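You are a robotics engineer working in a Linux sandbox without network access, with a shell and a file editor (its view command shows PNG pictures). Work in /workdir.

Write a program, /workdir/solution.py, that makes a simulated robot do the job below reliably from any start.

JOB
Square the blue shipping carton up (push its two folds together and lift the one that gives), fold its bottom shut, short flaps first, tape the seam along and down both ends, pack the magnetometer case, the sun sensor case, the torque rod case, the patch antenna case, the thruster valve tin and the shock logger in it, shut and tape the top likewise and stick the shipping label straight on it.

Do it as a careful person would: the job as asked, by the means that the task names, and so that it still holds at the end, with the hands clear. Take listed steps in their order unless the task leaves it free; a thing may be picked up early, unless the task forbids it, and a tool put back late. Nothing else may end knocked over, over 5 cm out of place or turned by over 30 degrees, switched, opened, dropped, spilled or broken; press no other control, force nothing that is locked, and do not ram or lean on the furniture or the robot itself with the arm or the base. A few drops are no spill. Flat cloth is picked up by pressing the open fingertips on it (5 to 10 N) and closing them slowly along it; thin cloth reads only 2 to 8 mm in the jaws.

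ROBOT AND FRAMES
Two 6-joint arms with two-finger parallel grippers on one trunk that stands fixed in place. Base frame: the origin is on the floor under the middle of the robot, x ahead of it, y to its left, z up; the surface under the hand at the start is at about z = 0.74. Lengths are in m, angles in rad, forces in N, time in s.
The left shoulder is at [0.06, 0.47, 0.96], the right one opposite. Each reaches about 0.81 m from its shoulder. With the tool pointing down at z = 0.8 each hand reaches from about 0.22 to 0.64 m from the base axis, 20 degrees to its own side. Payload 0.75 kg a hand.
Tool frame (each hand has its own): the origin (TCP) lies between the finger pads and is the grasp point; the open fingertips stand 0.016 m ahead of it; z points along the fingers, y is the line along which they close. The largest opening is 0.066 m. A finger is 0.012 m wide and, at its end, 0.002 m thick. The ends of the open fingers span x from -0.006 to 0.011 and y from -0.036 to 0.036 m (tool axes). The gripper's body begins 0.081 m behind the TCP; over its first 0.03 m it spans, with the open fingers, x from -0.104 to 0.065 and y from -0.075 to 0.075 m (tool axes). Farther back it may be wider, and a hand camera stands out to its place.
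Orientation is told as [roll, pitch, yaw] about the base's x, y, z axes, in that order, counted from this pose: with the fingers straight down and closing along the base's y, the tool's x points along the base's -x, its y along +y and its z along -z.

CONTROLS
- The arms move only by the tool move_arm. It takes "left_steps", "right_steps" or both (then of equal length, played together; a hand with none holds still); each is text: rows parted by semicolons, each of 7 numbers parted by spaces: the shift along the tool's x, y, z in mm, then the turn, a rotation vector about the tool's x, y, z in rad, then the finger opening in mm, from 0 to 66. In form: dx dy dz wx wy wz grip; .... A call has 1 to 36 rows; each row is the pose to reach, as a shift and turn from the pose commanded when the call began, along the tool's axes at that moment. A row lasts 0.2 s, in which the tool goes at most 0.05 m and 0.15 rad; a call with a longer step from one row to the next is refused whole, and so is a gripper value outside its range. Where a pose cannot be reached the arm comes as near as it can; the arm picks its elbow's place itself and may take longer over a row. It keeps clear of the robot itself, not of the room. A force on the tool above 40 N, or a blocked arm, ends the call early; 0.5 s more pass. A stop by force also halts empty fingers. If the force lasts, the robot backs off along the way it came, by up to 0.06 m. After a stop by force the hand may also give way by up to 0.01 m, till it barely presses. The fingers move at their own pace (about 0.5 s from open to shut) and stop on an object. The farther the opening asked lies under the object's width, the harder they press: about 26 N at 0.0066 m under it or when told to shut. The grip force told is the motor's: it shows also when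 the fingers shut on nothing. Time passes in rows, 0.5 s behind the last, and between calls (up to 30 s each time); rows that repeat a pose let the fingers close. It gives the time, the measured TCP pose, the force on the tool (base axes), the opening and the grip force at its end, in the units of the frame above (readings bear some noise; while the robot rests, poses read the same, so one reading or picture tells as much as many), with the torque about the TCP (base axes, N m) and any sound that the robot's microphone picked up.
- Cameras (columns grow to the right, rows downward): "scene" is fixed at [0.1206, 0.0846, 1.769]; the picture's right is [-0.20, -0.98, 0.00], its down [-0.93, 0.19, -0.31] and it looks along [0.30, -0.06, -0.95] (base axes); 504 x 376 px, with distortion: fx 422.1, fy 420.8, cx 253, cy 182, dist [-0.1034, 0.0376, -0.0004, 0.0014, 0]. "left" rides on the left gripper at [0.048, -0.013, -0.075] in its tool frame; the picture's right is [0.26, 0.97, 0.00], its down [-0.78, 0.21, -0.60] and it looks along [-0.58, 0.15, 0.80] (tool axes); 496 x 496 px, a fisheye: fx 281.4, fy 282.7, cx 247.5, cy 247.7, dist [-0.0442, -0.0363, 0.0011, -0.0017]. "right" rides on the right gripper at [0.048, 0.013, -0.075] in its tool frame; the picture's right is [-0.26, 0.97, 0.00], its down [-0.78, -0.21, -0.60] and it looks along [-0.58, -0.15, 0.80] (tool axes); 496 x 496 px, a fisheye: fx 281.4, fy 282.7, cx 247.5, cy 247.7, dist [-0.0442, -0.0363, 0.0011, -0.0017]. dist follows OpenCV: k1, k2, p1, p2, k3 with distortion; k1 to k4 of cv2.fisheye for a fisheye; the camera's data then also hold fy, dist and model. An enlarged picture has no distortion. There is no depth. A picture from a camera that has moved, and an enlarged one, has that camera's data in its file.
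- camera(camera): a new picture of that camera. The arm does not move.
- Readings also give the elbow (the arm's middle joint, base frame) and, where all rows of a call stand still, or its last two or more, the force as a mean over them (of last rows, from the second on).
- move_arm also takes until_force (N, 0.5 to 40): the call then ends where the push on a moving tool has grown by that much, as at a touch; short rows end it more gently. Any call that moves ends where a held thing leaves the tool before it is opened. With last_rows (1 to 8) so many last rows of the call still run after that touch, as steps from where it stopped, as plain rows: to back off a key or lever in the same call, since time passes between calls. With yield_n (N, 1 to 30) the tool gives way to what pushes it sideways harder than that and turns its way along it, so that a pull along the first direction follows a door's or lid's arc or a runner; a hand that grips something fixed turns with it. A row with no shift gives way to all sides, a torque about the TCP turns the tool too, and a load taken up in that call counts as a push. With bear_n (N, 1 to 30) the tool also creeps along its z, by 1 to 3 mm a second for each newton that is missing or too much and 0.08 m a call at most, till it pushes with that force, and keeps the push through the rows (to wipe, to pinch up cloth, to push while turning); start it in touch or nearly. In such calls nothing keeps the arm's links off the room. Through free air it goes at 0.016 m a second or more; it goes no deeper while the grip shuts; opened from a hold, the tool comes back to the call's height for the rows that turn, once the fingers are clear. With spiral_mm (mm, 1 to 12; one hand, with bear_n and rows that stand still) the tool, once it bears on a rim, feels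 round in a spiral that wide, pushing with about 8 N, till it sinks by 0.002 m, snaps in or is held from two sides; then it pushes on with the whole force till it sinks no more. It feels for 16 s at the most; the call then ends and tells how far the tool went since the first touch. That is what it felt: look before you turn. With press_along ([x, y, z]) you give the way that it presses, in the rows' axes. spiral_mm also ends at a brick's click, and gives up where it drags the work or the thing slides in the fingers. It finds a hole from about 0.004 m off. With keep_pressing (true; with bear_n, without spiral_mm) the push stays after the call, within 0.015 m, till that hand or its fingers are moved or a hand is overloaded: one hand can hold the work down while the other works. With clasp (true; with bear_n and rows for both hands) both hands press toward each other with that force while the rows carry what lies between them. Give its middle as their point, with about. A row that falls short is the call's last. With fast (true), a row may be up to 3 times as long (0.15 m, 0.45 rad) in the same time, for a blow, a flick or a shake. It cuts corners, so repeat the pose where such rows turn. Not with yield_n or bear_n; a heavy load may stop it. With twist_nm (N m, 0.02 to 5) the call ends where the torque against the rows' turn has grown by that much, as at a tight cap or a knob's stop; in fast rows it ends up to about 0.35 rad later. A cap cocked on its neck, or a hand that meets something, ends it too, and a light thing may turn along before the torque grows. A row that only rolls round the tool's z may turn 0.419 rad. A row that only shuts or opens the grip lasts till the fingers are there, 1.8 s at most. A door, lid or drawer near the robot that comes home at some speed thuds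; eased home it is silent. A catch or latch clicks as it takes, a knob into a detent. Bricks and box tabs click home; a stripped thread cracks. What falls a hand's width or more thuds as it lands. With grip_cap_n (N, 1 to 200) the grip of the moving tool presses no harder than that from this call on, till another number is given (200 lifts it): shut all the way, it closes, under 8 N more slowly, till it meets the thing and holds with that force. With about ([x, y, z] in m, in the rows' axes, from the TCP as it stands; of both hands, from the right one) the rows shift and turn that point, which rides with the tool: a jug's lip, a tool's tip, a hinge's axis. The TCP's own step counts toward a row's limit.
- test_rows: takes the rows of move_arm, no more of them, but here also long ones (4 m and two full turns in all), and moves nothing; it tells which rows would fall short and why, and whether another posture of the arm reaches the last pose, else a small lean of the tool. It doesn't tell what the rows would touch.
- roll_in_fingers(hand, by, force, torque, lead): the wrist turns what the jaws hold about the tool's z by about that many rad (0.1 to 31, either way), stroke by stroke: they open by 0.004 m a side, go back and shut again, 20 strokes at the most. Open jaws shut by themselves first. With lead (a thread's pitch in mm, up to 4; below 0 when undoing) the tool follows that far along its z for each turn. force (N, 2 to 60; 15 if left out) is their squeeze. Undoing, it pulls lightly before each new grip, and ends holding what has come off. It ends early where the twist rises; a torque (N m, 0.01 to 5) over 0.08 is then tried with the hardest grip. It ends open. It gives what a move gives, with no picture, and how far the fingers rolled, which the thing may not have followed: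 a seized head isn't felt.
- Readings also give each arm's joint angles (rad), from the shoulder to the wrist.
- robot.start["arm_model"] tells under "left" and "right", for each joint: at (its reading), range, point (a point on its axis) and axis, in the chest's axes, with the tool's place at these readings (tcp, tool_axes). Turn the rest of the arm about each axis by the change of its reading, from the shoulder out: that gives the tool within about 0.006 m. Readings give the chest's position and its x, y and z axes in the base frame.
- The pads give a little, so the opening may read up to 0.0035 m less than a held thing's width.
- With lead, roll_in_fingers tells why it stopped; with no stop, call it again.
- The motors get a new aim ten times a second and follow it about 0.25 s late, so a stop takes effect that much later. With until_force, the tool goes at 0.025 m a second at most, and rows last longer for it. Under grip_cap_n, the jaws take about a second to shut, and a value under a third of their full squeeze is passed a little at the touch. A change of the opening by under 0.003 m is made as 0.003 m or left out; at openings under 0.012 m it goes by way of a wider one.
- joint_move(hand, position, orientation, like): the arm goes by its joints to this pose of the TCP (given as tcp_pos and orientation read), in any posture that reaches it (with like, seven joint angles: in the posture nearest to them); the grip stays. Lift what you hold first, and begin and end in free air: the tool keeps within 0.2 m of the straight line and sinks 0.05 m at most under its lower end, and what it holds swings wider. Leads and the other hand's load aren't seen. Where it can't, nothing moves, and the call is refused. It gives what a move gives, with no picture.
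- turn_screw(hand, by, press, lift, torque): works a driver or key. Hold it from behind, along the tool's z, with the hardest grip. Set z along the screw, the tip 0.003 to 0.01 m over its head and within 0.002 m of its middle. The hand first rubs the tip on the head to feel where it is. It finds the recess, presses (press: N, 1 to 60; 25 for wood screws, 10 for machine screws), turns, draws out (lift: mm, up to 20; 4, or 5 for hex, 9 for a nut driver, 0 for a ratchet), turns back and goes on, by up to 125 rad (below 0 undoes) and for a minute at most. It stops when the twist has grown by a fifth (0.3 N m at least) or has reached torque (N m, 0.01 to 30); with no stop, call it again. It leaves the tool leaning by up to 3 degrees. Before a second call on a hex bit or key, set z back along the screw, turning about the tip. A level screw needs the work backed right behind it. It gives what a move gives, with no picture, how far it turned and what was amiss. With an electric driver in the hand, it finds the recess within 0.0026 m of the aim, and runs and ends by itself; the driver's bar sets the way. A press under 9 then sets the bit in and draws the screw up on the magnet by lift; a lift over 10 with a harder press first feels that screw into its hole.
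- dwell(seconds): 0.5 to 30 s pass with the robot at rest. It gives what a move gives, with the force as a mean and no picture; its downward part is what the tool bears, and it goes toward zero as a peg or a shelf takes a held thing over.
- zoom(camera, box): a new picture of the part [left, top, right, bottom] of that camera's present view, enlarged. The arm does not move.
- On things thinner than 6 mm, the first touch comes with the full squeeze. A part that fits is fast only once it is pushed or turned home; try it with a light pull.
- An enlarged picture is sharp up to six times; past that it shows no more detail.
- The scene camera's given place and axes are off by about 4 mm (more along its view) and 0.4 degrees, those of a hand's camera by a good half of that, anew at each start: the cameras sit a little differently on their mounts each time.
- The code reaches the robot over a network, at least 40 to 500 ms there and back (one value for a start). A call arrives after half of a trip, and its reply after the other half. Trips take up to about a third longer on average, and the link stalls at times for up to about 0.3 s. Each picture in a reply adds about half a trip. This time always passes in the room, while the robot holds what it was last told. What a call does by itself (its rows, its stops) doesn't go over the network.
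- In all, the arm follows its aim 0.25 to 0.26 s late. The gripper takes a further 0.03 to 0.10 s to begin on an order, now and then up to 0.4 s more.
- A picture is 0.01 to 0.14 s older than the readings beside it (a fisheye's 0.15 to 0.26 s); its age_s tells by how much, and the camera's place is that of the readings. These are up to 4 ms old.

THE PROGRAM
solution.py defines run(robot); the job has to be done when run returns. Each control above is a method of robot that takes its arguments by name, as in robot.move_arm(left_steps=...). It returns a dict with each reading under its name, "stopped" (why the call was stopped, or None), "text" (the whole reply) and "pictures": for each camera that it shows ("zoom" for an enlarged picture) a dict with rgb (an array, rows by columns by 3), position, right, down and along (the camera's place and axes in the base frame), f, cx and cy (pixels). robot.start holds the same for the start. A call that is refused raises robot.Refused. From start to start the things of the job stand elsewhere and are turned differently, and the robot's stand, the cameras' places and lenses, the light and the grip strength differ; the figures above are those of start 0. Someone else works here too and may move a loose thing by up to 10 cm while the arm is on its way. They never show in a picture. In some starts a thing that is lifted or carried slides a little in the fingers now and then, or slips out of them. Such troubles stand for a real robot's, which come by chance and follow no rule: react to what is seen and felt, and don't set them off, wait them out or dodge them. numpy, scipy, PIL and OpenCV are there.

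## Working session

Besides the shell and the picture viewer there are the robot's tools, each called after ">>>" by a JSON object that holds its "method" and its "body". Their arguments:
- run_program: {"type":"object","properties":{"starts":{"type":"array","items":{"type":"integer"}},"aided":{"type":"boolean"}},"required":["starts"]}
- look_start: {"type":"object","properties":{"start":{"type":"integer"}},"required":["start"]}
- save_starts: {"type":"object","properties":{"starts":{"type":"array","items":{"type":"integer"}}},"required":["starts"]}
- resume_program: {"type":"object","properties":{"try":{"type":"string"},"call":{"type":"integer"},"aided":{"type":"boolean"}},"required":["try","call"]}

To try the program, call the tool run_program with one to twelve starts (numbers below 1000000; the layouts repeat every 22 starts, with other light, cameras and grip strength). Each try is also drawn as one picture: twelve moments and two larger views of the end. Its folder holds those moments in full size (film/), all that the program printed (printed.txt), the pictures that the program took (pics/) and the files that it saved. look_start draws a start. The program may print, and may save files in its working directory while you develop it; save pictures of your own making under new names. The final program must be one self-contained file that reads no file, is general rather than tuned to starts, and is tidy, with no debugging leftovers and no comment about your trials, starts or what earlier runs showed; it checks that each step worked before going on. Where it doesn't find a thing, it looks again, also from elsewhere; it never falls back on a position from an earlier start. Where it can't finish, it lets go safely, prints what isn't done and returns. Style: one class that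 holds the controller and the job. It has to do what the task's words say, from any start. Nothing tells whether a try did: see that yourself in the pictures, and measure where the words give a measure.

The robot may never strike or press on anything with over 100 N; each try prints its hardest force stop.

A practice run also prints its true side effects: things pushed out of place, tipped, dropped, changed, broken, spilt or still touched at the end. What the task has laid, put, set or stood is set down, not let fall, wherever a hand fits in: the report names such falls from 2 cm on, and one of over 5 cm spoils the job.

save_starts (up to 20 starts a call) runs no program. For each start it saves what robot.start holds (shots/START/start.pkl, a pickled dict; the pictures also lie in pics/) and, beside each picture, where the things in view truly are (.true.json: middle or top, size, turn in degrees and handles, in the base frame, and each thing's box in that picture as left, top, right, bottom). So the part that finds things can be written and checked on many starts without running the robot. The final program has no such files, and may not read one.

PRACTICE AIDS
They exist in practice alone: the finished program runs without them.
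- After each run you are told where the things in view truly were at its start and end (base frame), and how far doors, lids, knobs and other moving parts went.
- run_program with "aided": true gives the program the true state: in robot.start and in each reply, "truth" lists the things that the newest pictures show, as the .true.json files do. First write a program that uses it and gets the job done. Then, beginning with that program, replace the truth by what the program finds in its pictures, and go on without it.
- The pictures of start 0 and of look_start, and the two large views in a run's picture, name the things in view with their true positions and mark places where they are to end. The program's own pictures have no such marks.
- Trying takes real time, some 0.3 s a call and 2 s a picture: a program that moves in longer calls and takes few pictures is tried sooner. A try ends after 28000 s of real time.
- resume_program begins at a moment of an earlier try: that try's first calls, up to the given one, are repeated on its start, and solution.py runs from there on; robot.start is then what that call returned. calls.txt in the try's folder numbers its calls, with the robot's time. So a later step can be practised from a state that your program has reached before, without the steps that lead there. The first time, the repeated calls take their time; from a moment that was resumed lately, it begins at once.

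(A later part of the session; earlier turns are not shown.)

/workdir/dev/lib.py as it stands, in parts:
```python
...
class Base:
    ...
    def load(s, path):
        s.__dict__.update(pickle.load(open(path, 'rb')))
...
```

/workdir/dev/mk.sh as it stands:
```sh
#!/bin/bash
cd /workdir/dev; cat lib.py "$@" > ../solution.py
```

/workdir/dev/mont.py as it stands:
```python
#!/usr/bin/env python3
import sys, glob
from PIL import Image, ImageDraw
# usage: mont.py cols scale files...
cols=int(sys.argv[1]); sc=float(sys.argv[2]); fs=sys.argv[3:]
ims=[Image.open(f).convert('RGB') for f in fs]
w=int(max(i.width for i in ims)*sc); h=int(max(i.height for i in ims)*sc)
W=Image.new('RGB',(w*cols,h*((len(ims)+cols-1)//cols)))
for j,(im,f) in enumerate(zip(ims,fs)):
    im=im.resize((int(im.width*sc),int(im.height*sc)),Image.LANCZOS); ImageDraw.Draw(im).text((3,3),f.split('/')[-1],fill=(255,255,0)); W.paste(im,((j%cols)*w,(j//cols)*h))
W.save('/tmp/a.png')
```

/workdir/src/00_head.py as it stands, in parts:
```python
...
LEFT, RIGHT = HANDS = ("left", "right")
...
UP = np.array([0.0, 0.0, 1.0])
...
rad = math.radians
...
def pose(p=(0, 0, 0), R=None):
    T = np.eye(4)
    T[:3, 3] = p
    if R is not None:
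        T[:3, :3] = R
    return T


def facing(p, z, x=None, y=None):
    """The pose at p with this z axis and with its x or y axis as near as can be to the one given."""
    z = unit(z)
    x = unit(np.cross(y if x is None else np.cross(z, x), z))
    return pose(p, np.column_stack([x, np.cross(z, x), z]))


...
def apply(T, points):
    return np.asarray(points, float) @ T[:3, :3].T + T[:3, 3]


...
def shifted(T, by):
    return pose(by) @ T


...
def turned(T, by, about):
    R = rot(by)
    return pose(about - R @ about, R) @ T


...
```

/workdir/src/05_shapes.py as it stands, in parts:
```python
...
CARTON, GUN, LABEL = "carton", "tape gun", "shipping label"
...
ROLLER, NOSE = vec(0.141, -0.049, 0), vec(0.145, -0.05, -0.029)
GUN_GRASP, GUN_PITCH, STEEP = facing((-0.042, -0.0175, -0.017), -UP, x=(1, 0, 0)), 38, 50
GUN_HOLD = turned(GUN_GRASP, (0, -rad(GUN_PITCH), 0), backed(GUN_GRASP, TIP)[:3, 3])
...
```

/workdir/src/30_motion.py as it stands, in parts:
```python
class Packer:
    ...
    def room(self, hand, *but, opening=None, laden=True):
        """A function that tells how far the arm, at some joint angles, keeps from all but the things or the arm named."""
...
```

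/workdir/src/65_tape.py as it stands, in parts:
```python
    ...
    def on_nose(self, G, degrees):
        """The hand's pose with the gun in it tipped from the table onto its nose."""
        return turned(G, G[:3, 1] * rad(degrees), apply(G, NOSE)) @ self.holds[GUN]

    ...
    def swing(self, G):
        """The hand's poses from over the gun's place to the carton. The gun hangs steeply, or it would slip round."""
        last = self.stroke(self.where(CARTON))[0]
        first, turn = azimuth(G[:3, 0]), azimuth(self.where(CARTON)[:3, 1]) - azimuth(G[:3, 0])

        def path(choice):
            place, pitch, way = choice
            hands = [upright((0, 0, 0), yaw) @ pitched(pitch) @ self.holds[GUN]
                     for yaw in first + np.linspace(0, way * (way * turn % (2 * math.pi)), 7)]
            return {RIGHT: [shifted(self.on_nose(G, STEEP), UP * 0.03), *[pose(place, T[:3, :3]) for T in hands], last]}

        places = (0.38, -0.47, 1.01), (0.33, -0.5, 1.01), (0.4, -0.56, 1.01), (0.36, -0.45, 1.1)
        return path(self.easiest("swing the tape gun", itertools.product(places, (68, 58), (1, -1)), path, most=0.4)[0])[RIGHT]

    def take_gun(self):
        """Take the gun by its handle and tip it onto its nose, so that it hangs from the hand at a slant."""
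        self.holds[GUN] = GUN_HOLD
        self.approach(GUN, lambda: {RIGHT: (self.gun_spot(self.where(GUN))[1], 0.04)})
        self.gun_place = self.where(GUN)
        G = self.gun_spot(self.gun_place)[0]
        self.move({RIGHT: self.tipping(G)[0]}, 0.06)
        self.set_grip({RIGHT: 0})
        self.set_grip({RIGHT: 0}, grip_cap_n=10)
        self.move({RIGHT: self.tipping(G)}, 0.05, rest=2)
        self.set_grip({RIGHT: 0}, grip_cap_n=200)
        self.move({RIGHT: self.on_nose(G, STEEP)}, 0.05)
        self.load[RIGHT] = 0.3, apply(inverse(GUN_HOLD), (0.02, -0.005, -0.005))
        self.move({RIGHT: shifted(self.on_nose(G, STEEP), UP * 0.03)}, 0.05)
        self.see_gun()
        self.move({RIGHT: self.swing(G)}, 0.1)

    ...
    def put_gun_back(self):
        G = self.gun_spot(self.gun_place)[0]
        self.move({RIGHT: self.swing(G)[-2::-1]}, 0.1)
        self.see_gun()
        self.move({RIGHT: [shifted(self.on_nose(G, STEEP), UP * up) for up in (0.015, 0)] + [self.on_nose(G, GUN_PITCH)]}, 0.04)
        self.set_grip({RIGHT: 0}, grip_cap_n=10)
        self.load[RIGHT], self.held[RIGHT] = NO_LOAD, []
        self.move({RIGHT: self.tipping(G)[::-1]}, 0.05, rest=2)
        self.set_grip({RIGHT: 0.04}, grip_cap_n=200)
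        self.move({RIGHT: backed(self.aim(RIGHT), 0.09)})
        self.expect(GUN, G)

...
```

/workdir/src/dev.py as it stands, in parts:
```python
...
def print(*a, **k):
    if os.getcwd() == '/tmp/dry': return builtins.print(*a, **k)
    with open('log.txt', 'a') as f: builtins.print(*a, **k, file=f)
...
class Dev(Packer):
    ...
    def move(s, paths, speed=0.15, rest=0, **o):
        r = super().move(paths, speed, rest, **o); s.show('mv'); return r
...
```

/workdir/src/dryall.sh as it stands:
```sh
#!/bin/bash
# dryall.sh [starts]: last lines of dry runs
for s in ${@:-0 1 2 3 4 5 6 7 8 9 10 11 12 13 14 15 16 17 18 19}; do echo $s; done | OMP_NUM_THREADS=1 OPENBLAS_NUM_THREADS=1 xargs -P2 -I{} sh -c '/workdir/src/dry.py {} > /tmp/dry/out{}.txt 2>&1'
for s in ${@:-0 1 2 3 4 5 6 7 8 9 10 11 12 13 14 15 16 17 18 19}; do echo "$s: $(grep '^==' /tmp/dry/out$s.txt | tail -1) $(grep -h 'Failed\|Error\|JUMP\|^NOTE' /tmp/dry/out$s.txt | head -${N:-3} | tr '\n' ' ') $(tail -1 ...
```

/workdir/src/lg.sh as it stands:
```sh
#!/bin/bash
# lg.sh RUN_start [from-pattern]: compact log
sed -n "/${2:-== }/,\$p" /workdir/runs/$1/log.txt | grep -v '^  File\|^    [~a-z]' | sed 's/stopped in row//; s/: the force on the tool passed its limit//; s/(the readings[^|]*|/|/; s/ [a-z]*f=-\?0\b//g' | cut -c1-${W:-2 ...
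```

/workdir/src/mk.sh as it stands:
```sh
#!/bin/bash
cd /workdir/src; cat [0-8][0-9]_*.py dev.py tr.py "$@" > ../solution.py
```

```bash
cd /workdir/src; python3 - <<'E'
def sub(f,a,b):
    t=open(f).read(); assert a in t,(f,a); open(f,'w').write(t.replace(a,b,1))
sub('65_tape.py','''        """The hand's pose with the gun in it tipped from the table onto its nose."""
        return turned(G, G[:3, 1] * rad(degrees), apply(G, NOSE)) @ self.holds[GUN]''','''        """The hand's pose with the gun in it tipped onto its nose, which draws back so as to take up no more room."""
        G = G @ pose((-0.057 * math.sin(rad(degrees)), 0, 0))
        return turned(G, G[:3, 1] * rad(degrees), apply(G, NOSE)) @ self.holds[GUN]''')
sub('65_tape.py','self.move({RIGHT: self.on_nose(G, STEEP)}, 0.05)','self.move({RIGHT: [self.on_nose(G, degrees) for degrees in np.linspace(GUN_PITCH, STEEP, 4)]}, 0.05)')
sub('65_tape.py','''        self.move({RIGHT: [shifted(self.on_nose(G, STEEP), UP * up) for up in (0.015, 0)] + [self.on_nose(G, GUN_PITCH)]}, 0.04)''','''        self.move({RIGHT: [self.on_nose(G, degrees) for degrees in np.linspace(STEEP, GUN_PITCH, 4)]}, 0.04)''')
sub('65_tape.py','(68, 58)','(72, 62)')
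sub('05_shapes.py','facing((-0.042, -0.0175, -0.017), -UP, x=(1, 0, 0)), 38, 50','facing((-0.046, -0.0175, -0.019), -UP, x=(1, 0, 0)), 38, 62')
E
./mk.sh y.py; ./dryall.sh | cut -c1-220;  grep -h 'swing' /tmp/dry/out*.txt | sort | uniq | cut -c28-
```

```text
0: == put_gun_back NOTE [ 0.35 -0.1 ] 145 0.9 NOTE [ 0.35 -0.1 ] 145 0.9  dry end 0 740.29
1: == put_gun_back NOTE [ 0.35 -0.1 ] 145 0.9 NOTE [ 0.35 -0.1 ] 145 0.9  dry end 1 742.19
2: == take_gun NOTE [ 0.35 -0.1 ] 145 0.9 Failed: there is no room to swing the tape gun  dry end 2 264.00
3: == put_gun_back NOTE [ 0.389 -0.1  ] 145 0.9 NOTE [ 0.389 -0.1  ] 145 0.9  dry end 3 726.99
4: == up NOTE [ 0.35 -0.1 ] 145 0.9 Failed: there is no clear way for the right hand  dry end 4 498.00
5: == put_gun_back NOTE [ 0.35 -0.1 ] 145 0.9 NOTE [ 0.35 -0.1 ] 145 0.9  dry end 5 725.59
6: == put_gun_back NOTE [ 0.35 -0.1 ] 145 0.9 NOTE [ 0.35 -0.1 ] 145 0.9  dry end 6 743.89
7: == put_gun_back NOTE [ 0.35 -0.1 ] 145 0.9 NOTE [ 0.35 -0.1 ] 145 0.9  dry end 7 770.39
8: == put_gun_back NOTE [ 0.35 -0.1 ] 145 0.9 NOTE [ 0.35 -0.1 ] 145 0.9  dry end 8 778.39
9: == put_gun_back NOTE [ 0.35 -0.1 ] 145 0.9 NOTE [ 0.35 -0.1 ] 145 0.9  dry end 9 738.09
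10: == put_gun_back NOTE [ 0.35 -0.1 ] 145 0.9 NOTE [ 0.35 -0.1 ] 145 0.9  dry end 10 736.8
11: == take_gun NOTE [ 0.35 -0.1 ] 145 0.9 Failed: there is no room to swing the tape gun  dry end 11 264.9
12: == put_gun_back NOTE [ 0.35 -0.1 ] 145 0.9 NOTE [ 0.35 -0.1 ] 145 0.9  dry end 12 730.9
13: == put_gun_back JUMP left 0.9486012845559895 NOTE [ 0.35 -0.19] 135 0.43 NOTE [ 0.35 -0.1 ] 145 0.9  dry end 13 743.2
14: == put_gun_back NOTE [ 0.35 -0.1 ] 145 0.9 NOTE [ 0.35 -0.1 ] 145 0.9  dry end 14 771.9
15: == put_gun_back NOTE [ 0.35 -0.1 ] 145 0.9 NOTE [ 0.35 -0.1 ] 145 0.9  dry end 15 733.2
16: == put_gun_back NOTE [ 0.35 -0.1 ] 145 0.9 NOTE [ 0.35 -0.1 ] 145 0.9  dry end 16 726.1
17: == put_gun_back JUMP left 1.2561560961217357 NOTE [ 0.38 -0.07] 135 0.41 NOTE [ 0.35 -0.1 ] 145 0.9  dry end 17 742.5
18: == put_gun_back NOTE [ 0.35 -0.1 ] 145 0.9 NOTE [ 0.35 -0.1 ] 145 0.9  dry end 18 740.4
19: == put_gun_back NOTE [ 0.35 -0.1 ] 145 0.9 NOTE [ 0.35 -0.1 ] 145 0.9  dry end 19 730.5
8, in swing
n [[0.33, -0.5, 1.01], 72, 1] {'r': (0.4, [0.0, 0.5, 1.3, -0.1, 1.8, 2.9])}
n [[0.33, -0.5, 1.01], 72, 1] {'r': (0.49, [-0.0, 0.5, 1.2, -0.1, 1.8, 2.9])}
n [[0.36, -0.45, 1.1], 62, -1] {'r': (0.21, [0.1, 0.5, 1.2, 0.1, 1.8, -2.9])}
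n [[0.36, -0.45, 1.1], 62, -1] {'r': (0.21, [0.1, 0.5, 1.3, 0.1, 1.8, -2.9])}
n [[0.36, -0.45, 1.1], 62, -1] {'r': (0.22, [0.2, 0.7, 1.0, 0.1, 1.9, -2.8])}
n [[0.36, -0.45, 1.1], 62, -1] {'r': (0.23, [0.1, 0.5, 1.3, 0.1, 1.7, -2.9])}
n [[0.38, -0.47, 1.01], 72, -1] {'r': (0.27, [0.0, 0.7, 0.9, 0.1, 1.9, -2.9])}
n [[0.38, -0.47, 1.01], 72, -1] {'r': (0.27, [0.2, 0.5, 1.3, 0.2, 1.7, -2.7])}
n [[0.38, -0.47, 1.01], 72, -1] {'r': (0.36, [-0.0, 0.6, 1.2, 0.1, 1.8, -2.9])}
n [[0.38, -0.47, 1.01], 72, 1] {'r': (0.39, [0.3, 0.6, 1.1, -0.1, 1.8, 2.9])}
n [[0.38, -0.47, 1.01], 72, 1] {'r': (0.42, [0.2, 0.6, 1.1, -0.1, 1.8, 2.9])}
n [[0.38, -0.47, 1.01], 72, 1] {'r': (0.57, [0.2, 0.4, 1.4, -0.1, 1.7, 2.9])}
n [[0.38, -0.47, 1.01], 72, 1] {'r': (0.58, [0.1, 0.8, 0.8, -0.1, 2.0, 2.9])}
n [[0.38, -0.47, 1.01], 72, 1] {'r': (0.63, [0.0, 0.5, 1.3, -0.1, 1.7, 2.8])}
n [[0.38, -0.47, 1.01], 72, 1] {'r': (0.67, [0.1, 0.3, 1.5, -0.1, 1.7, 2.9])}
n [[0.38, -0.47, 1.01], 72, 1] {'r': (0.83, [0.1, 0.5, 1.3, -0.2, 1.7, 2.6])}
n [[0.4, -0.56, 1.01], 72, 1] {'r': (0.47, [-0.2, 0.6, 1.1, -0.1, 1.8, 2.8])}
n [[0.4, -0.56, 1.01], 72, 1] {'r': (0.49, [-0.3, 0.6, 1.2, -0.1, 1.8, 2.8])}
 swing the tape gun
```

>>> {"method": "resume_program", "body": {"try": "072_start0", "call": 170, "aided": true}}

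```text
start 0: the program ran to its end; ended at 457 s after 47 calls; force stops 0; side effects: ship gun is still touched; picture: runs/074_start0/film.png
truly, at the start (base frame, m): blue shipping carton middle [0.391, -0.018, 0.742], turned -96.0 degrees; magnetometer case middle [0.532, 0.235, 0.754], turned -41.0 degrees; blue shipping carton inside top [0.346, -0.013, 0.828], turned -96.0 degrees; sun sensor case middle [0.585, 0.082, 0.753], turned 87.0 degrees; torque rod case middle [0.401, 0.359, 0.754], turned -23.0 degrees; patch antenna case middle [0.442, 0.157, 0.751], turned 100.0 degrees; thruster valve tin middle [0.304, 0.316, 0.756], turned 8.0 degrees; shock logger middle [0.334, 0.212, 0.75], turned 44.0 degrees; shipping label middle [0.658, -0.363, 0.815], turned -92.0 degrees; blue shipping carton left wall middle [0.394, 0.017, 0.749], turned to 2.0 degrees (shut 90.0, open 0.0); blue shipping carton left top flap middle [0.484, 0.008, 0.749], turned to 0.0 degrees (shut 90.0, open 0.0); blue shipping carton left bottom flap middle [0.305, 0.026, 0.749], turned to 0.0 degrees (shut 90.0, open 0.0); blue shipping carton back bottom flap middle [0.28, -0.177, 0.752], turned to 0.0 degrees (shut 90.0, open 0.0); blue shipping carton front bottom flap middle [0.297, -0.008, 0.742], turned to 0.0 degrees (shut 90.0, open 0.0); blue shipping carton back wall middle [0.374, -0.187, 0.752], turned to 178.0 degrees (shut 90.0, open 0.0); blue shipping carton front top flap middle [0.484, -0.027, 0.742], turned to 0.0 degrees (shut 90.0, open 0.0)
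truly, at the end (base frame, m): blue shipping carton middle [0.31, -0.161, 0.876], turned -30.0 degrees; magnetometer case middle [0.532, 0.235, 0.754], turned -41.0 degrees; blue shipping carton inside top [0.354, -0.086, 0.921], turned -30.0 degrees; sun sensor case middle [0.585, 0.082, 0.753], turned 87.0 degrees; torque rod case middle [0.401, 0.359, 0.754], turned -23.0 degrees; patch antenna case middle [0.442, 0.157, 0.751], turned 100.0 degrees; thruster valve tin middle [0.304, 0.316, 0.756], turned 8.0 degrees; shock logger middle [0.334, 0.212, 0.75], turned 44.0 degrees; shipping label middle [0.658, -0.363, 0.815], turned -92.0 degrees; red tape gun middle [0.534, -0.204, 1.102], turned 114.0 degrees; blue shipping carton right bottom flap middle [0.418, -0.125, 0.923], turned to 90.4 degrees (shut 90.0, open 0.0); blue shipping carton right wall middle [0.457, -0.145, 0.876], turned to 92.0 degrees (shut 90.0, open 0.0); blue shipping carton front bottom flap middle [0.332, -0.124, 0.927], turned to 90.1 degrees (shut 90.0, open 0.0); blue shipping carton back bottom flap middle [0.37, -0.045, 0.927], turned to 90.3 degrees (shut 90.0, open 0.0); blue shipping carton back wall middle [0.392, -0.008, 0.876], turned to 88.0 degrees (shut 90.0, open 0.0); blue shipping carton left bottom flap middle [0.284, -0.043, 0.922], turned to 91.3 degrees (shut 90.0, open 0.0)
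truly, parts that move: blue shipping carton left wall turns from 90 (shut) to 0 (open) degrees: 2 at the start, 2 to 92.1 on the way, 92 at the end; blue shipping carton left top flap turns from 90 (shut) to 0 (open) degrees: 0 at the start, -0.1 to 0 on the way, -0 at the end; blue shipping carton left bottom flap turns from 90 (shut) to 0 (open) degrees: 0 at the start, 0 to 91.4 on the way, 91.3 at the end; blue shipping carton back bottom flap turns from 90 (shut) to 0 (open) degrees: 0 at the start, 0 to 90.3 on the way, 90.3 at the end; blue shipping carton front bottom flap turns from 90 (shut) to 0 (open) degrees: 0 at the start, 0 to 90.3 on the way, 90.1 at the end; blue shipping carton back wall turns from 90 (shut) to 0 (open) degrees: 178 at the start, 87.9 to 178 on the way, 88 at the end; blue shipping carton front top flap turns from 90 (shut) to 0 (open) degrees: 0 at the start, 0 to 0 on the way, 0 at the end; blue shipping carton right bottom flap turns from 90 (shut) to 0 (open) degrees: 90.6 at the start, 90.4 to 90.6 on the way, 90.4 at the end
```

```bash
cd /workdir/src; W=300 ./lg.sh 074_start0 | sed 's/lw=.*rbf=9.//; s/| l [^|]*|/|/' | grep -v '^ why'; cd ../runs/074_start0; ls m*.png | tr '\n' ' '; grep -c rip calls.txt
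```

```text
== gl
 truth ([0.309, -0.17, 0.876], -31.0, 90)  gun [0.417, -0.404, 0.769] 27.0 0
== <lambda>
 easiest reach the tape gun T {'r': (0.53, [0.1, 0.1, 2.2, 0.0, 0.9, 2.8])}
 [173] fit tape right 0.83 [ 0.413 -0.403 0.769] 26.7 [-0.1 0.4 -0.6 1.2 1.7 2.1]
[174] t=349 mv | r [ 0.379 -0.438 0.749] e[-1 1 -1] F[2 0 2] g40.0 truth ([0.308, -0.17, 0.876], -31.0, 90)  gun [0.417, -0.404, 0.769] 27.0 0
[178] t=356 mv | r [ 0.398 -0.43 0.86 ] e[-1 -1 -2] F[ 0 0 -8] g22.1/11 truth ([0.308, -0.171, 0.876], -31.0, 90)  gun [0.436, -0.395, 0.851] 27.0 37
[181] t=361 mv | r [ 0.441 -0.408 0.906] e[1 1 0] F[-6 -2 -2] g21.8/26 truth ([0.308, -0.171, 0.876], -31.0, 90)  gun [0.473, -0.377, 0.88] 25.0 59
[183] t=363 mv | r [ 0.441 -0.408 0.937] e[1 1 0] F[ 0 -1 -7] g21.8/26 truth ([0.308, -0.171, 0.876], -31.0, 90)  gun [0.473, -0.377, 0.91] 25.0 60
 [185] fit tape scene 0.79 [ 0.467 -0.376 0.913] 25.6 
[187] t=377 mv | r [ 0.565 -0.202 1.075] e[ 1 -1 1] F[-8 -2 -7] g21.8/25 truth ([0.308, -0.171, 0.876], -31.0, 90)  gun [0.564, -0.226, 1.029] 147.0 91
 truth ([0.308, -0.171, 0.876], -31.0, 90)  gun [0.564, -0.226, 1.029] 147.0 91
== >gu
checkpoint gu call 188
== pics
 truth ([0.308, -0.171, 0.876], -31.0, 90)  gun [0.564, -0.226, 1.029] 147.0 91
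== <lambda>
 [189] fit tape scene 0.75 [ 0.559 -0.223 1.029] 150.2 
[190] t=380 mv | r [ 0.544 -0.188 1.047] e[1 0 0] F[ 8 1 -3] g21.8/25 truth ([0.308, -0.171, 0.876], -31.0, 90)  gun [0.544, -0.212, 1.001] 145.0 91
[192] t=385 mv | r [ 0.526 -0.179 1.084] e[ 6 -5 0] F[ 3 -1 -8] g22.1/26 truth ([0.307, -0.171, 0.876], -31.0, 90)  gun [0.528, -0.204, 1.038] 140.0 92
[194] t=390 mv | r [ 0.524 -0.176 1.114] e[ 2 -1 0] F[9 2 0] g21.8/26 truth ([0.307, -0.171, 0.876], -31.0, 90)  gun [0.524, -0.2, 1.067] 141.0 92
[196] t=398 mv | r [ 0.394 -0.096 1.124] e[ 1 0 12] F[4 3 1] g21.8/26 truth ([0.307, -0.171, 0.876], -31.0, 90)  gun [0.404, -0.125, 1.082] 62.0 92
[198] t=403 mv | r [ 0.393 -0.096 1.124] e[ 0 0 12] F[3 3 0] g21.8/26 truth ([0.304, -0.167, 0.876], -31.0, 90)  gun [0.403, -0.125, 1.082] 67.0 93
[200] t=407 mv | r [ 0.393 -0.096 1.124] e[ 0 0 12] F[ 2 3 -2] g21.8/26 truth ([0.302, -0.171, 0.876], -31.0, 90)  gun [0.402, -0.125, 1.082] 65.0 92
[203] t=420 mv | r [0.164 0.044 1.079] e[0 1 4] F[ 2 -6 -2] g22.1/26 truth ([0.302, -0.171, 0.876], -31.0, 90)  gun [0.197, 0.001, 1.071] -31.0 90
[205] t=425 mv | r [0.11 0.076 1.033] e[-2 1 -2] F[ 0 1 -2] g21.8/26 truth ([0.302, -0.171, 0.876], -31.0, 90)  gun [0.144, 0.033, 1.032] -32.0 89
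[207] t=430 mv | r [0.13 0.061 1.001] e[-6 1 -2] F[-4 1 -2] g23.0/26 truth ([0.302, -0.171, 0.876], -31.0, 90)  gun [0.162, 0.018, 0.993] -33.0 91
[209] t=435 mv | r [0.183 0.032 1.052] e[-5 3 3] F[-3 7 -2] g23.0/26 truth ([0.303, -0.171, 0.876], -31.0, 90)  gun [0.208, -0.007, 1.026] -32.0 90
[211] t=440 mv | r [0.129 0.064 1.119] e[-4 1 0] F[ 0 0 -8] g23.0/27 truth ([0.303, -0.171, 0.876], -31.0, 90)  gun [0.158, 0.022, 1.099] -32.0 90
[213] t=443 mv | r [0.129 0.063 1.121] e[-3 1 1] F[ 0 2 -6] g23.0/26 truth ([0.31, -0.161, 0.876], -30.0, 90)  gun [0.158, 0.021, 1.1] -33.0 90
 easiest reach the tape gun T {'r': (0.52, [0.1, 0.1, 2.2, -0.0, 0.9, 2.8])}
 easiest swing the tape gun [[0.38, -0.47, 1.01], 72, 1] {'r': (0.57, [0.2, 0.4, 1.4, -0.1, 1.7, 2.9])}
 easiest hold the carton [0, 10] {'l': (0.98, [-1.3, 0.4, 1.4, 0.6, 0.9, -1.1])}
[216] t=457 mv | r [ 0.528 -0.178 1.149] e[1 0 1] F[-8 -1 -8] g21.8/25 truth ([0.31, -0.161, 0.876], -30.0, 90)  gun [0.534, -0.204, 1.102] 114.0 94
 truth ([0.31, -0.161, 0.876], -30.0, 90)  gun [0.534, -0.204, 1.102] 114.0 94
== >ta
checkpoint ta call 217
[217] t=457 end | r [ 0.528 -0.178 1.149] e[1 0 1] F[-8 -1 -8] g21.8/25
m190.png m192.png m194.png m196.png m198.png m200.png m203.png m205.png m207.png m209.png m211.png m213.png m216.png 0
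```

View /workdir/runs/074_start0/film.png

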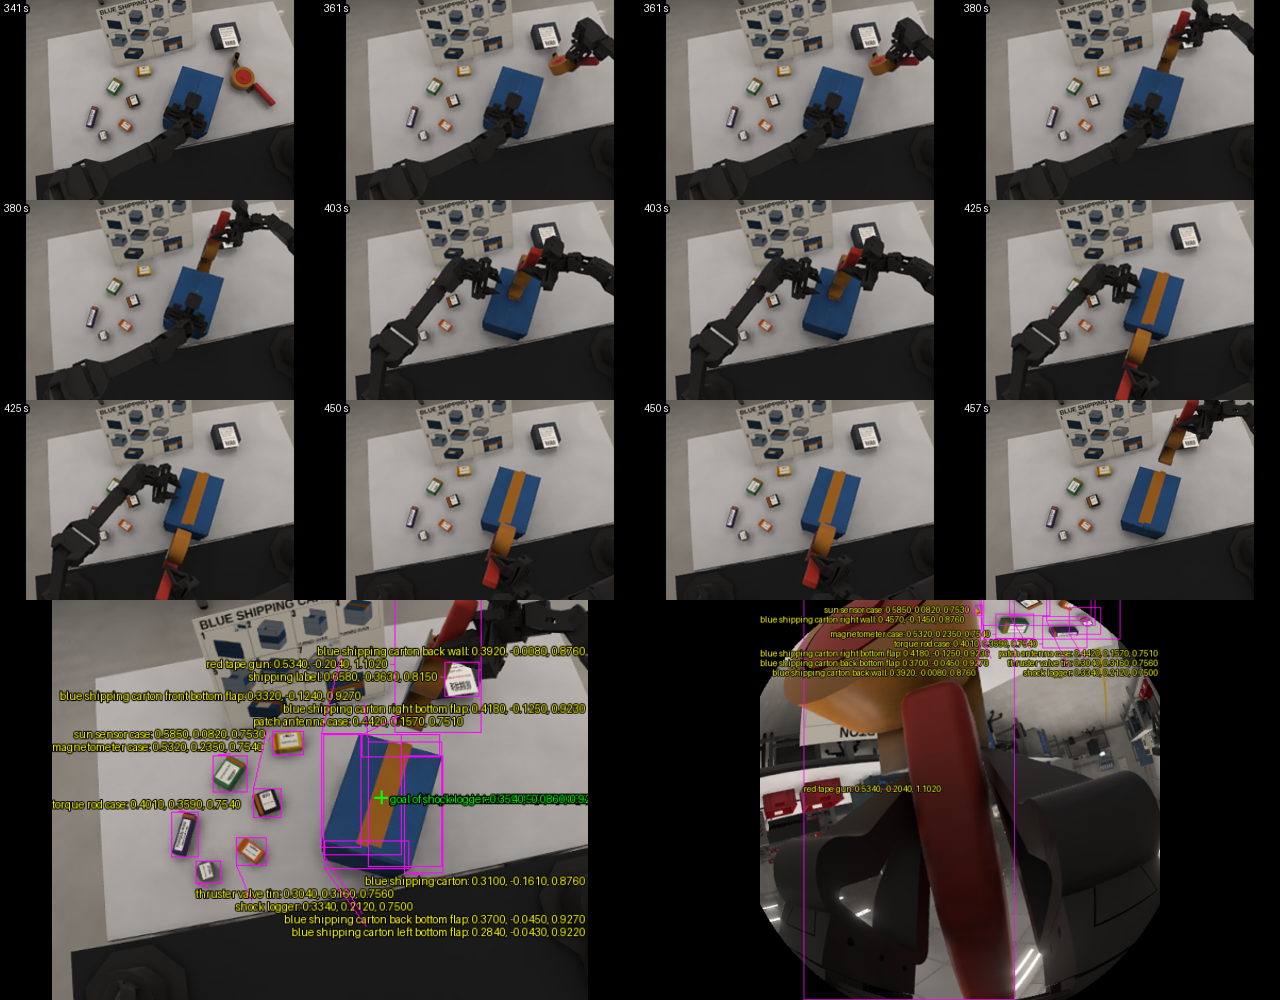

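```bash
cd /workdir/runs/074_start0; python3 /workdir/dev/mont.py 3 0.9 m194.png m203.png m205.png m207.png m209.png m216.png; grep -i heard log.txt; grep '^\[2[01]' log.txt | cut -c1-90
```

```text
[200] t=407 mv | l [ 0.376 -0.039  0.929] e[ 1 -8 34] F[ 0  1 26] g38.9 | r [ 0.393 -0.096
[203] t=420 mv | l [ 0.376 -0.039  0.929] e[ 1 -8 34] F[ 0  0 23] g38.9 | r [0.164 0.044 1
[205] t=425 mv | l [ 0.376 -0.039  0.929] e[ 1 -8 34] F[ 0  1 23] g38.9 | r [0.11  0.076 1
[207] t=430 mv | l [ 0.376 -0.039  0.929] e[ 1 -8 34] F[-1  1 23] g39.2 | r [0.13  0.061 1
[209] t=435 mv | l [ 0.377 -0.039  0.929] e[ 1 -8 34] F[-1  1 22] g39.2 | r [0.183 0.032 1
[211] t=440 mv | l [ 0.377 -0.039  0.929] e[ 2 -8 34] F[-1  2 22] g39.2 | r [0.129 0.064 1
[213] t=443 mv | l [ 0.4   -0.005  0.992] e[0 0 1] F[ 0  0 -4] g40.0 | r [0.129 0.063 1.12
[216] t=457 mv | l [0.15  0.609 1.042] e[ 0 -2 -1] F[2 1 1] g40.0 | r [ 0.528 -0.178  1.14
[217] t=457 end | l [0.15  0.609 1.042] e[ 0 -2 -1] F[2 1 1] g40.0 | r [ 0.528 -0.178  1.1
```

View /tmp/a.png

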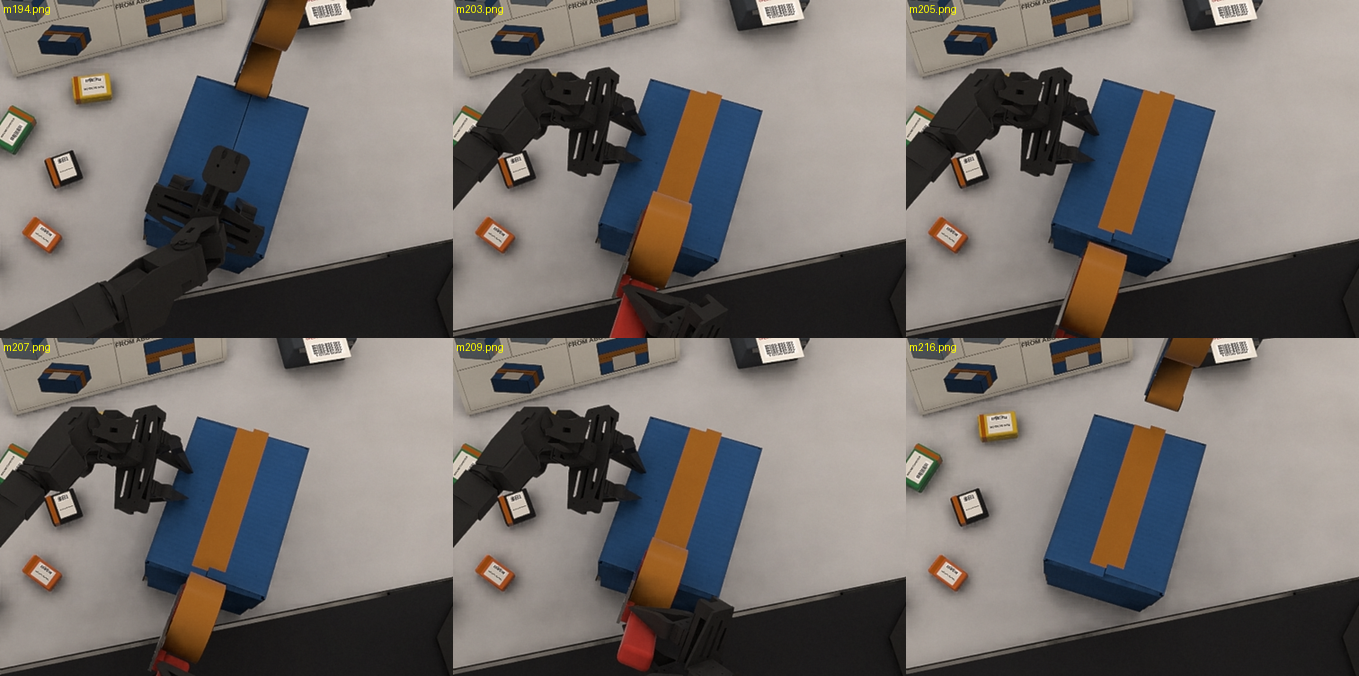

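```bash
cd /workdir/runs; python3 - <<'E'
import pickle,glob
d=pickle.load(open('074_start0/ta.pkl','rb'))
for k,v in d['truth'].items():
    if 'gun' in k or 'tape' in k or 'inside' in k: print(k,v)
print(list(d['truth']))
E
for d in 04[3-8]_start2; do echo $d; grep -i -c 'snap' $d/printed.txt; done; cut -c1-200 044_start2/printed.txt | tail -40
```

```text
inside {'name': 'blue shipping carton inside', 'top': [0.354, -0.086, 0.921], 'size': [0.228, 0.158], 'yaw': -30.0}
tape gun {'name': 'red tape gun', 'centre': [0.534, -0.204, 1.102], 'size': [0.307, 0.125, 0.058], 'yaw': 114.0, 'tilt': 94, 'foot_top_z': [0.942, 1.261], 'handles': [[0.523, -0.205, 1.196]]}
['carton', 'magnetometer case', 'inside', 'sun sensor case', 'torque rod case', 'patch antenna case', 'thruster valve tin', 'shock logger', 'shipping label', 'left wall', 'left top flap', 'left bottom flap', 'back bottom flap', 'front bottom flap', 'back wall', 'front top flap', 'back top flap', 'leaflet', 'tape gun', 'label feeder', 'right wall', 'right bottom flap', 'right top flap']
043_start2
1
044_start2
0
045_start2
0
046_start2
0
047_start2
0
048_start2
1
    230 heard: rip
[230] t=390  | l [0.424 0.011 0.933] e[ 0 -2 14] F[-2  3 12] g39.9 | r [0.168 0.129 1.046] e[-10   3  -2] F[-5 14 -4] g21.8
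[231] t=392 8 | l [0.424 0.011 0.933] e[ 0 -2 14] F[-1  2 11] g39.9 | r [0.169 0.13  1.038] e[-9  3 -2] F[-4  3 -2] g21.8
[232] t=393 16 | l [0.424 0.011 0.933] e[ 0 -2 14] F[-2  2 12] g39.9 | r [0.169 0.129 1.031] e[-9  3 -2] F[-5  4 -2] g21.9
    233 heard: rip
[233] t=394 24 | l [0.424 0.011 0.933] e[ 0 -2 14] F[-1  1 12] g39.9 | r [0.169 0.129 1.021] e[-9  3 -3] F[-5  3 -2] g21.9
[234] t=395 32 | l [0.424 0.011 0.933] e[ 0 -2 14] F[-2  2 11] g39.9 | r [0.169 0.129 1.014] e[-9  2 -2] F[-4  4 -1] g21.9
[235] t=396 40 | l [0.424 0.011 0.933] e[ 0 -2 14] F[-1  2 12] g39.8 | r [0.169 0.128 1.007] e[-9  2 -2] F[-4  3  0] g21.9
[236] t=398 48 | l [0.424 0.011 0.933] e[ 1 -2 14] F[-1  2 12] g39.9 | r [0.169 0.129 0.999] e[-9  2 -2] F[-4  3 -2] g21.9
[237] t=399 56 | l [0.424 0.011 0.933] e[ 1 -2 14] F[-1  2 12] g39.9 | r [0.169 0.129 0.991] e[-9  3 -2] F[-5  3 -1] g21.9
[238] t=400 64 | l [0.424 0.011 0.933] e[ 1 -2 14] F[ 0  2 13] g39.9 | r [0.169 0.129 0.983] e[-9  3 -2] F[-5  4 -2] g21.9
['stopped', 'text', 'time', 'left_tcp_pos', 'left_orientation', 'left_force', 'left_ft_torque', 'left_finger_gap', 'left_grip_force', 'left_joint angles', 'left_elbow', 'right_tcp_pos', 'right_orienta
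[238] t=400  | l [0.424 0.011 0.933] e[ 1 -2 14] F[ 0  2 13] g39.9 | r [0.169 0.129 0.983] e[-9  3 -2] F[-5  4 -2] g21.9
 carton ([0.339, -0.115, 0.876], -33.0, 90) lw=92 rw=92 bw=88 ltf=-0 rbf=91 lbf=93 bbf=90 btf=0 rtf=0 fbf=90 ftf=1 gun ([0.199, 0.085, 0.966], -34.0, 89)
[240] t=402  | l [0.424 0.011 0.933] e[ 1 -2 15] F[ 0  2 11] g40.0 | r [0.116 0.166 0.998] e[-1 -2  0] F[  4 -12  -5] g21.9
b carton ([0.339, -0.115, 0.876], -33.0, 90) lw=92 rw=92 bw=88 ltf=-0 rbf=91 lbf=93 bbf=90 btf=0 rtf=0 fbf=90 ftf=1 gun ([0.144, 0.121, 0.983], -36.0, 89)
checkpoint t4 call 241
```

```bash
cd /workdir/runs; cut -c1-30,88-200 044_start2/printed.txt | head -30; grep -n -B3 -A3 -i snap 043_start2/printed.txt 048_start2/printed.txt | cut -c1-12,20-45,105-200; sed -n '/^def run/,$p' 044_start2/solution.py; sed -n '/^def run/,$p' 047_start2/solution.py
```

```text
    230 heard: rip
[230] t=390  | l [0.424 0.011 46] e[-10   3  -2] F[-5 14 -4] g21.8
[231] t=392 8 | l [0.424 0.011038] e[-9  3 -2] F[-4  3 -2] g21.8
[232] t=393 16 | l [0.424 0.01.031] e[-9  3 -2] F[-5  4 -2] g21.9
    233 heard: rip
[233] t=394 24 | l [0.424 0.01.021] e[-9  3 -3] F[-5  3 -2] g21.9
[234] t=395 32 | l [0.424 0.01.014] e[-9  2 -2] F[-4  4 -1] g21.9
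[235] t=396 40 | l [0.424 0.01.007] e[-9  2 -2] F[-4  3  0] g21.9
[236] t=398 48 | l [0.424 0.01.999] e[-9  2 -2] F[-4  3 -2] g21.9
[237] t=399 56 | l [0.424 0.01.991] e[-9  3 -2] F[-5  3 -1] g21.9
[238] t=400 64 | l [0.424 0.01.983] e[-9  3 -2] F[-5  4 -2] g21.9
['stopped', 'text', 'time', 'ltorque', 'left_finger_gap', 'left_grip_force', 'left_joint angles', 'left_elbow', 'right_tcp_pos', 'right_orienta
[238] t=400  | l [0.424 0.011 83] e[-9  3 -2] F[-5  4 -2] g21.9
 carton ([0.339, -0.115, 0.87690 btf=0 rtf=0 fbf=90 ftf=1 gun ([0.199, 0.085, 0.966], -34.0, 89)
[240] t=402  | l [0.424 0.011 98] e[-1 -2  0] F[  4 -12  -5] g21.9
b carton ([0.339, -0.115, 0.87=90 btf=0 rtf=0 fbf=90 ftf=1 gun ([0.144, 0.121, 0.983], -36.0, 89)
checkpoint t4 call 241
043_start2/ptxt-16-ight joints allow a
043_start2/ptxt-17-chest position: [-0
043_start2/ptxt-18-chest axes: [[1.0, 
043_start2/ptxt:19:heard: rip, snap
043_start2/ptxt-20-[241] t=406  | l [00.147 1.034] e[-3  0  0] F[ 2 -9 -5] g21.9
043_start2/ptxt-21-b carton ([0.339, -bf=93 bbf=90 btf=0 rtf=0 fbf=90 ftf=1 gun ([0.168, 0.105, 1.006], -37.0, 88)
043_start2/ptxt-22-checkpoint t4 call 
--
048_start2/ptxt-9-b carton ([0.34, -0.=93 bbf=90 btf=0 rtf=0 fbf=90 ftf=1 gun ([0.197, 0.088, 1.011], -35.0, 89)
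048_start2/ptxt-10-[252] t=430  | l [09  0.117 1.133] e[-1 -1  2] F[ 0  2 -6] g21.9
048_start2/ptxt-11- carton ([0.341, -0f=93 bbf=90 btf=-1 rtf=0 fbf=90 ftf=1 gun ([0.212, 0.079, 1.098], -36.0, 89)
048_start2/ptxt:12:    254 heard: snap
048_start2/ptxt-13-checkpoint t5 call 
048_start2/ptxt-14-[257] t=446  | l [0.359  1.065] e[-2 -4 -1] F[ 4  0 -4] g21.7
048_start2/ptxt-15- carton ([0.341, -0f=93 bbf=90 btf=-1 rtf=0 fbf=90 ftf=1 gun ([0.442, -0.334, 1.048], 5.0, 40)
def run(robot):
    s = Dev(robot); s.restore('/workdir/runs/042_start2/t3.pkl'); C, u = s.C, s.u; w = -np.cross(UP, u)
    W = lambda a, b, t=0: gunpose(C + u * a + UP * b - w * 0.002, u, rad(t)) @ s.H
    t = 60
    s.move({RIGHT: [W(0.17, 0.0, t), W(0.135, 0.0, t)]}, speed=0.05)
    s.move({RIGHT: [W(0.116, 0.0, t)]}, speed=0.02); s.show()
    for b in range(8, 65, 8):
        s.move({RIGHT: [W(0.116, -b / 1000, t)]}, speed=0.02); s.show(str(b))
    print([k for k in s.reading]); s.rep(None)
    s.move({RIGHT: W(0.19, -0.05, t)}, speed=0.05); s.rep('b', C + u * 0.125 - UP * 0.03, 0.06); s.save('t4')
def run(robot):
    s = Dev(robot); s.restore('/workdir/runs/044_start2/t4.pkl'); C, u = s.C, s.u; w = -np.cross(UP, u)
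    W = lambda a, b, t=0: gunpose(C + u * a + UP * b - w * 0.002, u, rad(t)) @ s.H
    def rep(tag): print(tag, 'cmd-read', np.round((s.sent[RIGHT][:3, 3] - s.read_pose(RIGHT)[:3, 3]) * 1000), np.round(s.lag(RIGHT) * 1000), s.reading['stopped'])
    for sp in (0.015, 0.025, 0.05, 0.1, 0.2):
        ok = s.move({RIGHT: [W(0.145, -0.04, 60)]}, speed=sp); rep(f'in {sp}')
        if not ok: print(s.reading['text'][:600]); break
        s.move({RIGHT: [W(0.19, -0.05, 60)]}, speed=sp); rep(f'out {sp}')
```

```bash
cd /workdir/runs; grep -l 'snap' */printed.txt; for d in 046_start2 049_start2 050_start2; do echo $d; grep -v '^ carton\|^[a-z] carton' $d/printed.txt | cut -c1-100 | tail -42 | grep -v '^\[' | tr '\n' ';' | sed 's/  */ /g'; echo; done; python3 /workdir/dev/mont.py 4 0.7 $(ls 04[3-9]_start2/[bef].png 050_start2/[ef].png 2>/dev/null)
```

```text
012_start2/printed.txt
043_start2/printed.txt
048_start2/printed.txt
049_start2/printed.txt
050_start2/printed.txt
046_start2
{'right_steps': '-2.18688 -27.24393 -1.12277 0.01031 -0.01849 0.03809 0.00000; 1.70919 -28.88608 1.5;every row is in reach;{'right_steps': '3.67987 -2.21886 2.49642 -0.00018 0.00025 -0.00045 0.00000; 7.35534 -4.44989 4.9909;every row is in reach;
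049_start2
196 (-0.122, -0.04, -22) [-6. -2. 1.] 19.0;197 (-0.122, -0.04, -29) [-7. -2. 1.] 20.0;198 (-0.122, -0.04, -36) [-7. -3. 1.] 20.0;199 (-0.122, -0.04, -43) [-6. -3. 0.] 20.0;200 (-0.124, -0.05, -43) [-6. -3. -1.] 14.0;201 (-0.124, -0.04, -43) [-6. -4. 0.] 50.0;202 (-0.124, -0.03, -43) [-6. -3. -1.] 50.0;203 (-0.124, -0.02, -43) [-6. -3. 1.] 48.0;204 (-0.124, -0.01, -43) [-6. -3. -2.] 49.0;205 (-0.12, 0.008, -35) [-5. -2. -1.] 42.0; 206 heard: rip;206 (-0.11, 0.007, -30) [-11. -4. 4.] 36.0; 207 heard: rip;207 (-0.09, 0.007, -24.0) [-1. -1. 5.] 33.0;208 (-0.07, 0.007, -18.0) [-1. 1. 4.] 32.0;209 (-0.05, 0.007, -12.0) [-1. 0. 5.] 30.0;210 (-0.03, 0.007, -6.0) [-1. -0. 5.] 30.0;211 (-0.01, 0.007, 0.0) [0. 0. 6.] 29.0;checkpoint t1 call 212; 216 heard: snap, rip;216 (0.02, 0.008, 12.0) [ 0. -1. 6.] 11.0; 217 heard: rip;217 (0.05, 0.008, 24.000000000000004) [-1. 0. 7.] 12.0;218 (0.08, 0.008, 36.0) [-1. 1. 7.] 11.0; 219 heard: snap, rip;219 (0.11, 0.008, 48.0) [0. 0. 8.] 11.0; 220 heard: rip;220 (0.119, -0.002, 60) [ 2. -1. 15.] 4.0;221 (0.116, -0.015, 60) [ 1. 1. 14.] -3.0; 222 heard: rip;222 (0.116, -0.03, 60) [ 1. 0. 17.] -6.0;223 (0.116, -0.045, 60) [ 1. 2. 18.] -8.0;checkpoint t2 call 223; 224 heard: rip;224 (0.14, -0.045, 60.0) [-3. 2. 18.] -1.0;225 (0.16, -0.045, 56.0) [ 4. -2. -1.] 19.0;226 (0.18, -0.045, 52.0) [ 2. -1. -1.] 19.0; 227 heard: snap;227 (0.2, -0.045, 48.0) [ 2. -1. 0.] 18.0;228 (0.22, -0.045, 44.0) [ 2. -2. 1.] 18.0;
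050_start2
 199 heard: rip;199 (-0.115, -0.045, -15) [-18. -2. -3.] 39.0;200 (-0.11, -0.045, -15) [-22. -2. -3.] 37.0; 201 heard: rip;201 (-0.11, -0.03, -15) [-21. -3. -1.] 43.0; 202 heard: rip;202 (-0.11, -0.015, -15) [-21. -3. -1.] 43.0;203 (-0.118, 0.008, -15) [-7. -1. 1.] 17.0; 204 heard: rip;204 (-0.11, 0.003, -15) [-17. -1. 3.] 33.0;205 (-0.09, 0.0, -12.0) [-30. -1. 7.] 24.0;206 (-0.07, 0.0, -9.0) [-33. 1. 9.] 22.0;207 (-0.05, 0.0, -6.0) [-1. 2. 12.] 23.0; 208 heard: snap, rip;208 (-0.03, 0.0, -3.0) [-0. 5. 12.] 23.0; 209 heard: rip;209 (-0.01, 0.0, 0.0) [-0. 5. 12.] 22.0;checkpoint t1 call 210; 215 heard: rip, rip;215 (0.02, 0.002, 12.0) [ 2. 5. 11.] 8.0; 216 heard: rip;216 (0.05, 0.002, 24.000000000000004) [-0. 5. 12.] 7.0; 217 heard: rip, rip;217 (0.08, 0.002, 36.0) [-3. 4. 12.] 7.0; 218 heard: rip;218 (0.11, 0.002, 48.0) [-4. 4. 13.] 8.0;219 (0.132, -0.002, 60) [ 5. -0. -4.] 19.0;220 (0.125, -0.008, 60) [ 9. -1. -8.] 43.0; 221 heard: rip;221 (0.114, -0.015, 60) [ 17. -1. -10.] 41.0; 222 heard: rip;222 (0.114, -0.03, 60) [15. -1. -9.] 12.0;223 (0.114, -0.045, 60) [15. 0. -9.] 12.0;checkpoint t2 call 223; 224 heard: snap;224 (0.116, -0.045, 45) [12. -3. -9.] 39.0;225 (0.11900000000000001, -0.045, 35) [13. 0. -2.] 33.0;226 (0.12200000000000001, -0.045, 25) [14. 1. 2.] 29.0;227 (0.122, -0.06, 25) [21. 7. 10.] -3.0;228 (0.17, -0.06, 45) [5. 1. 0.] 17.0;
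```

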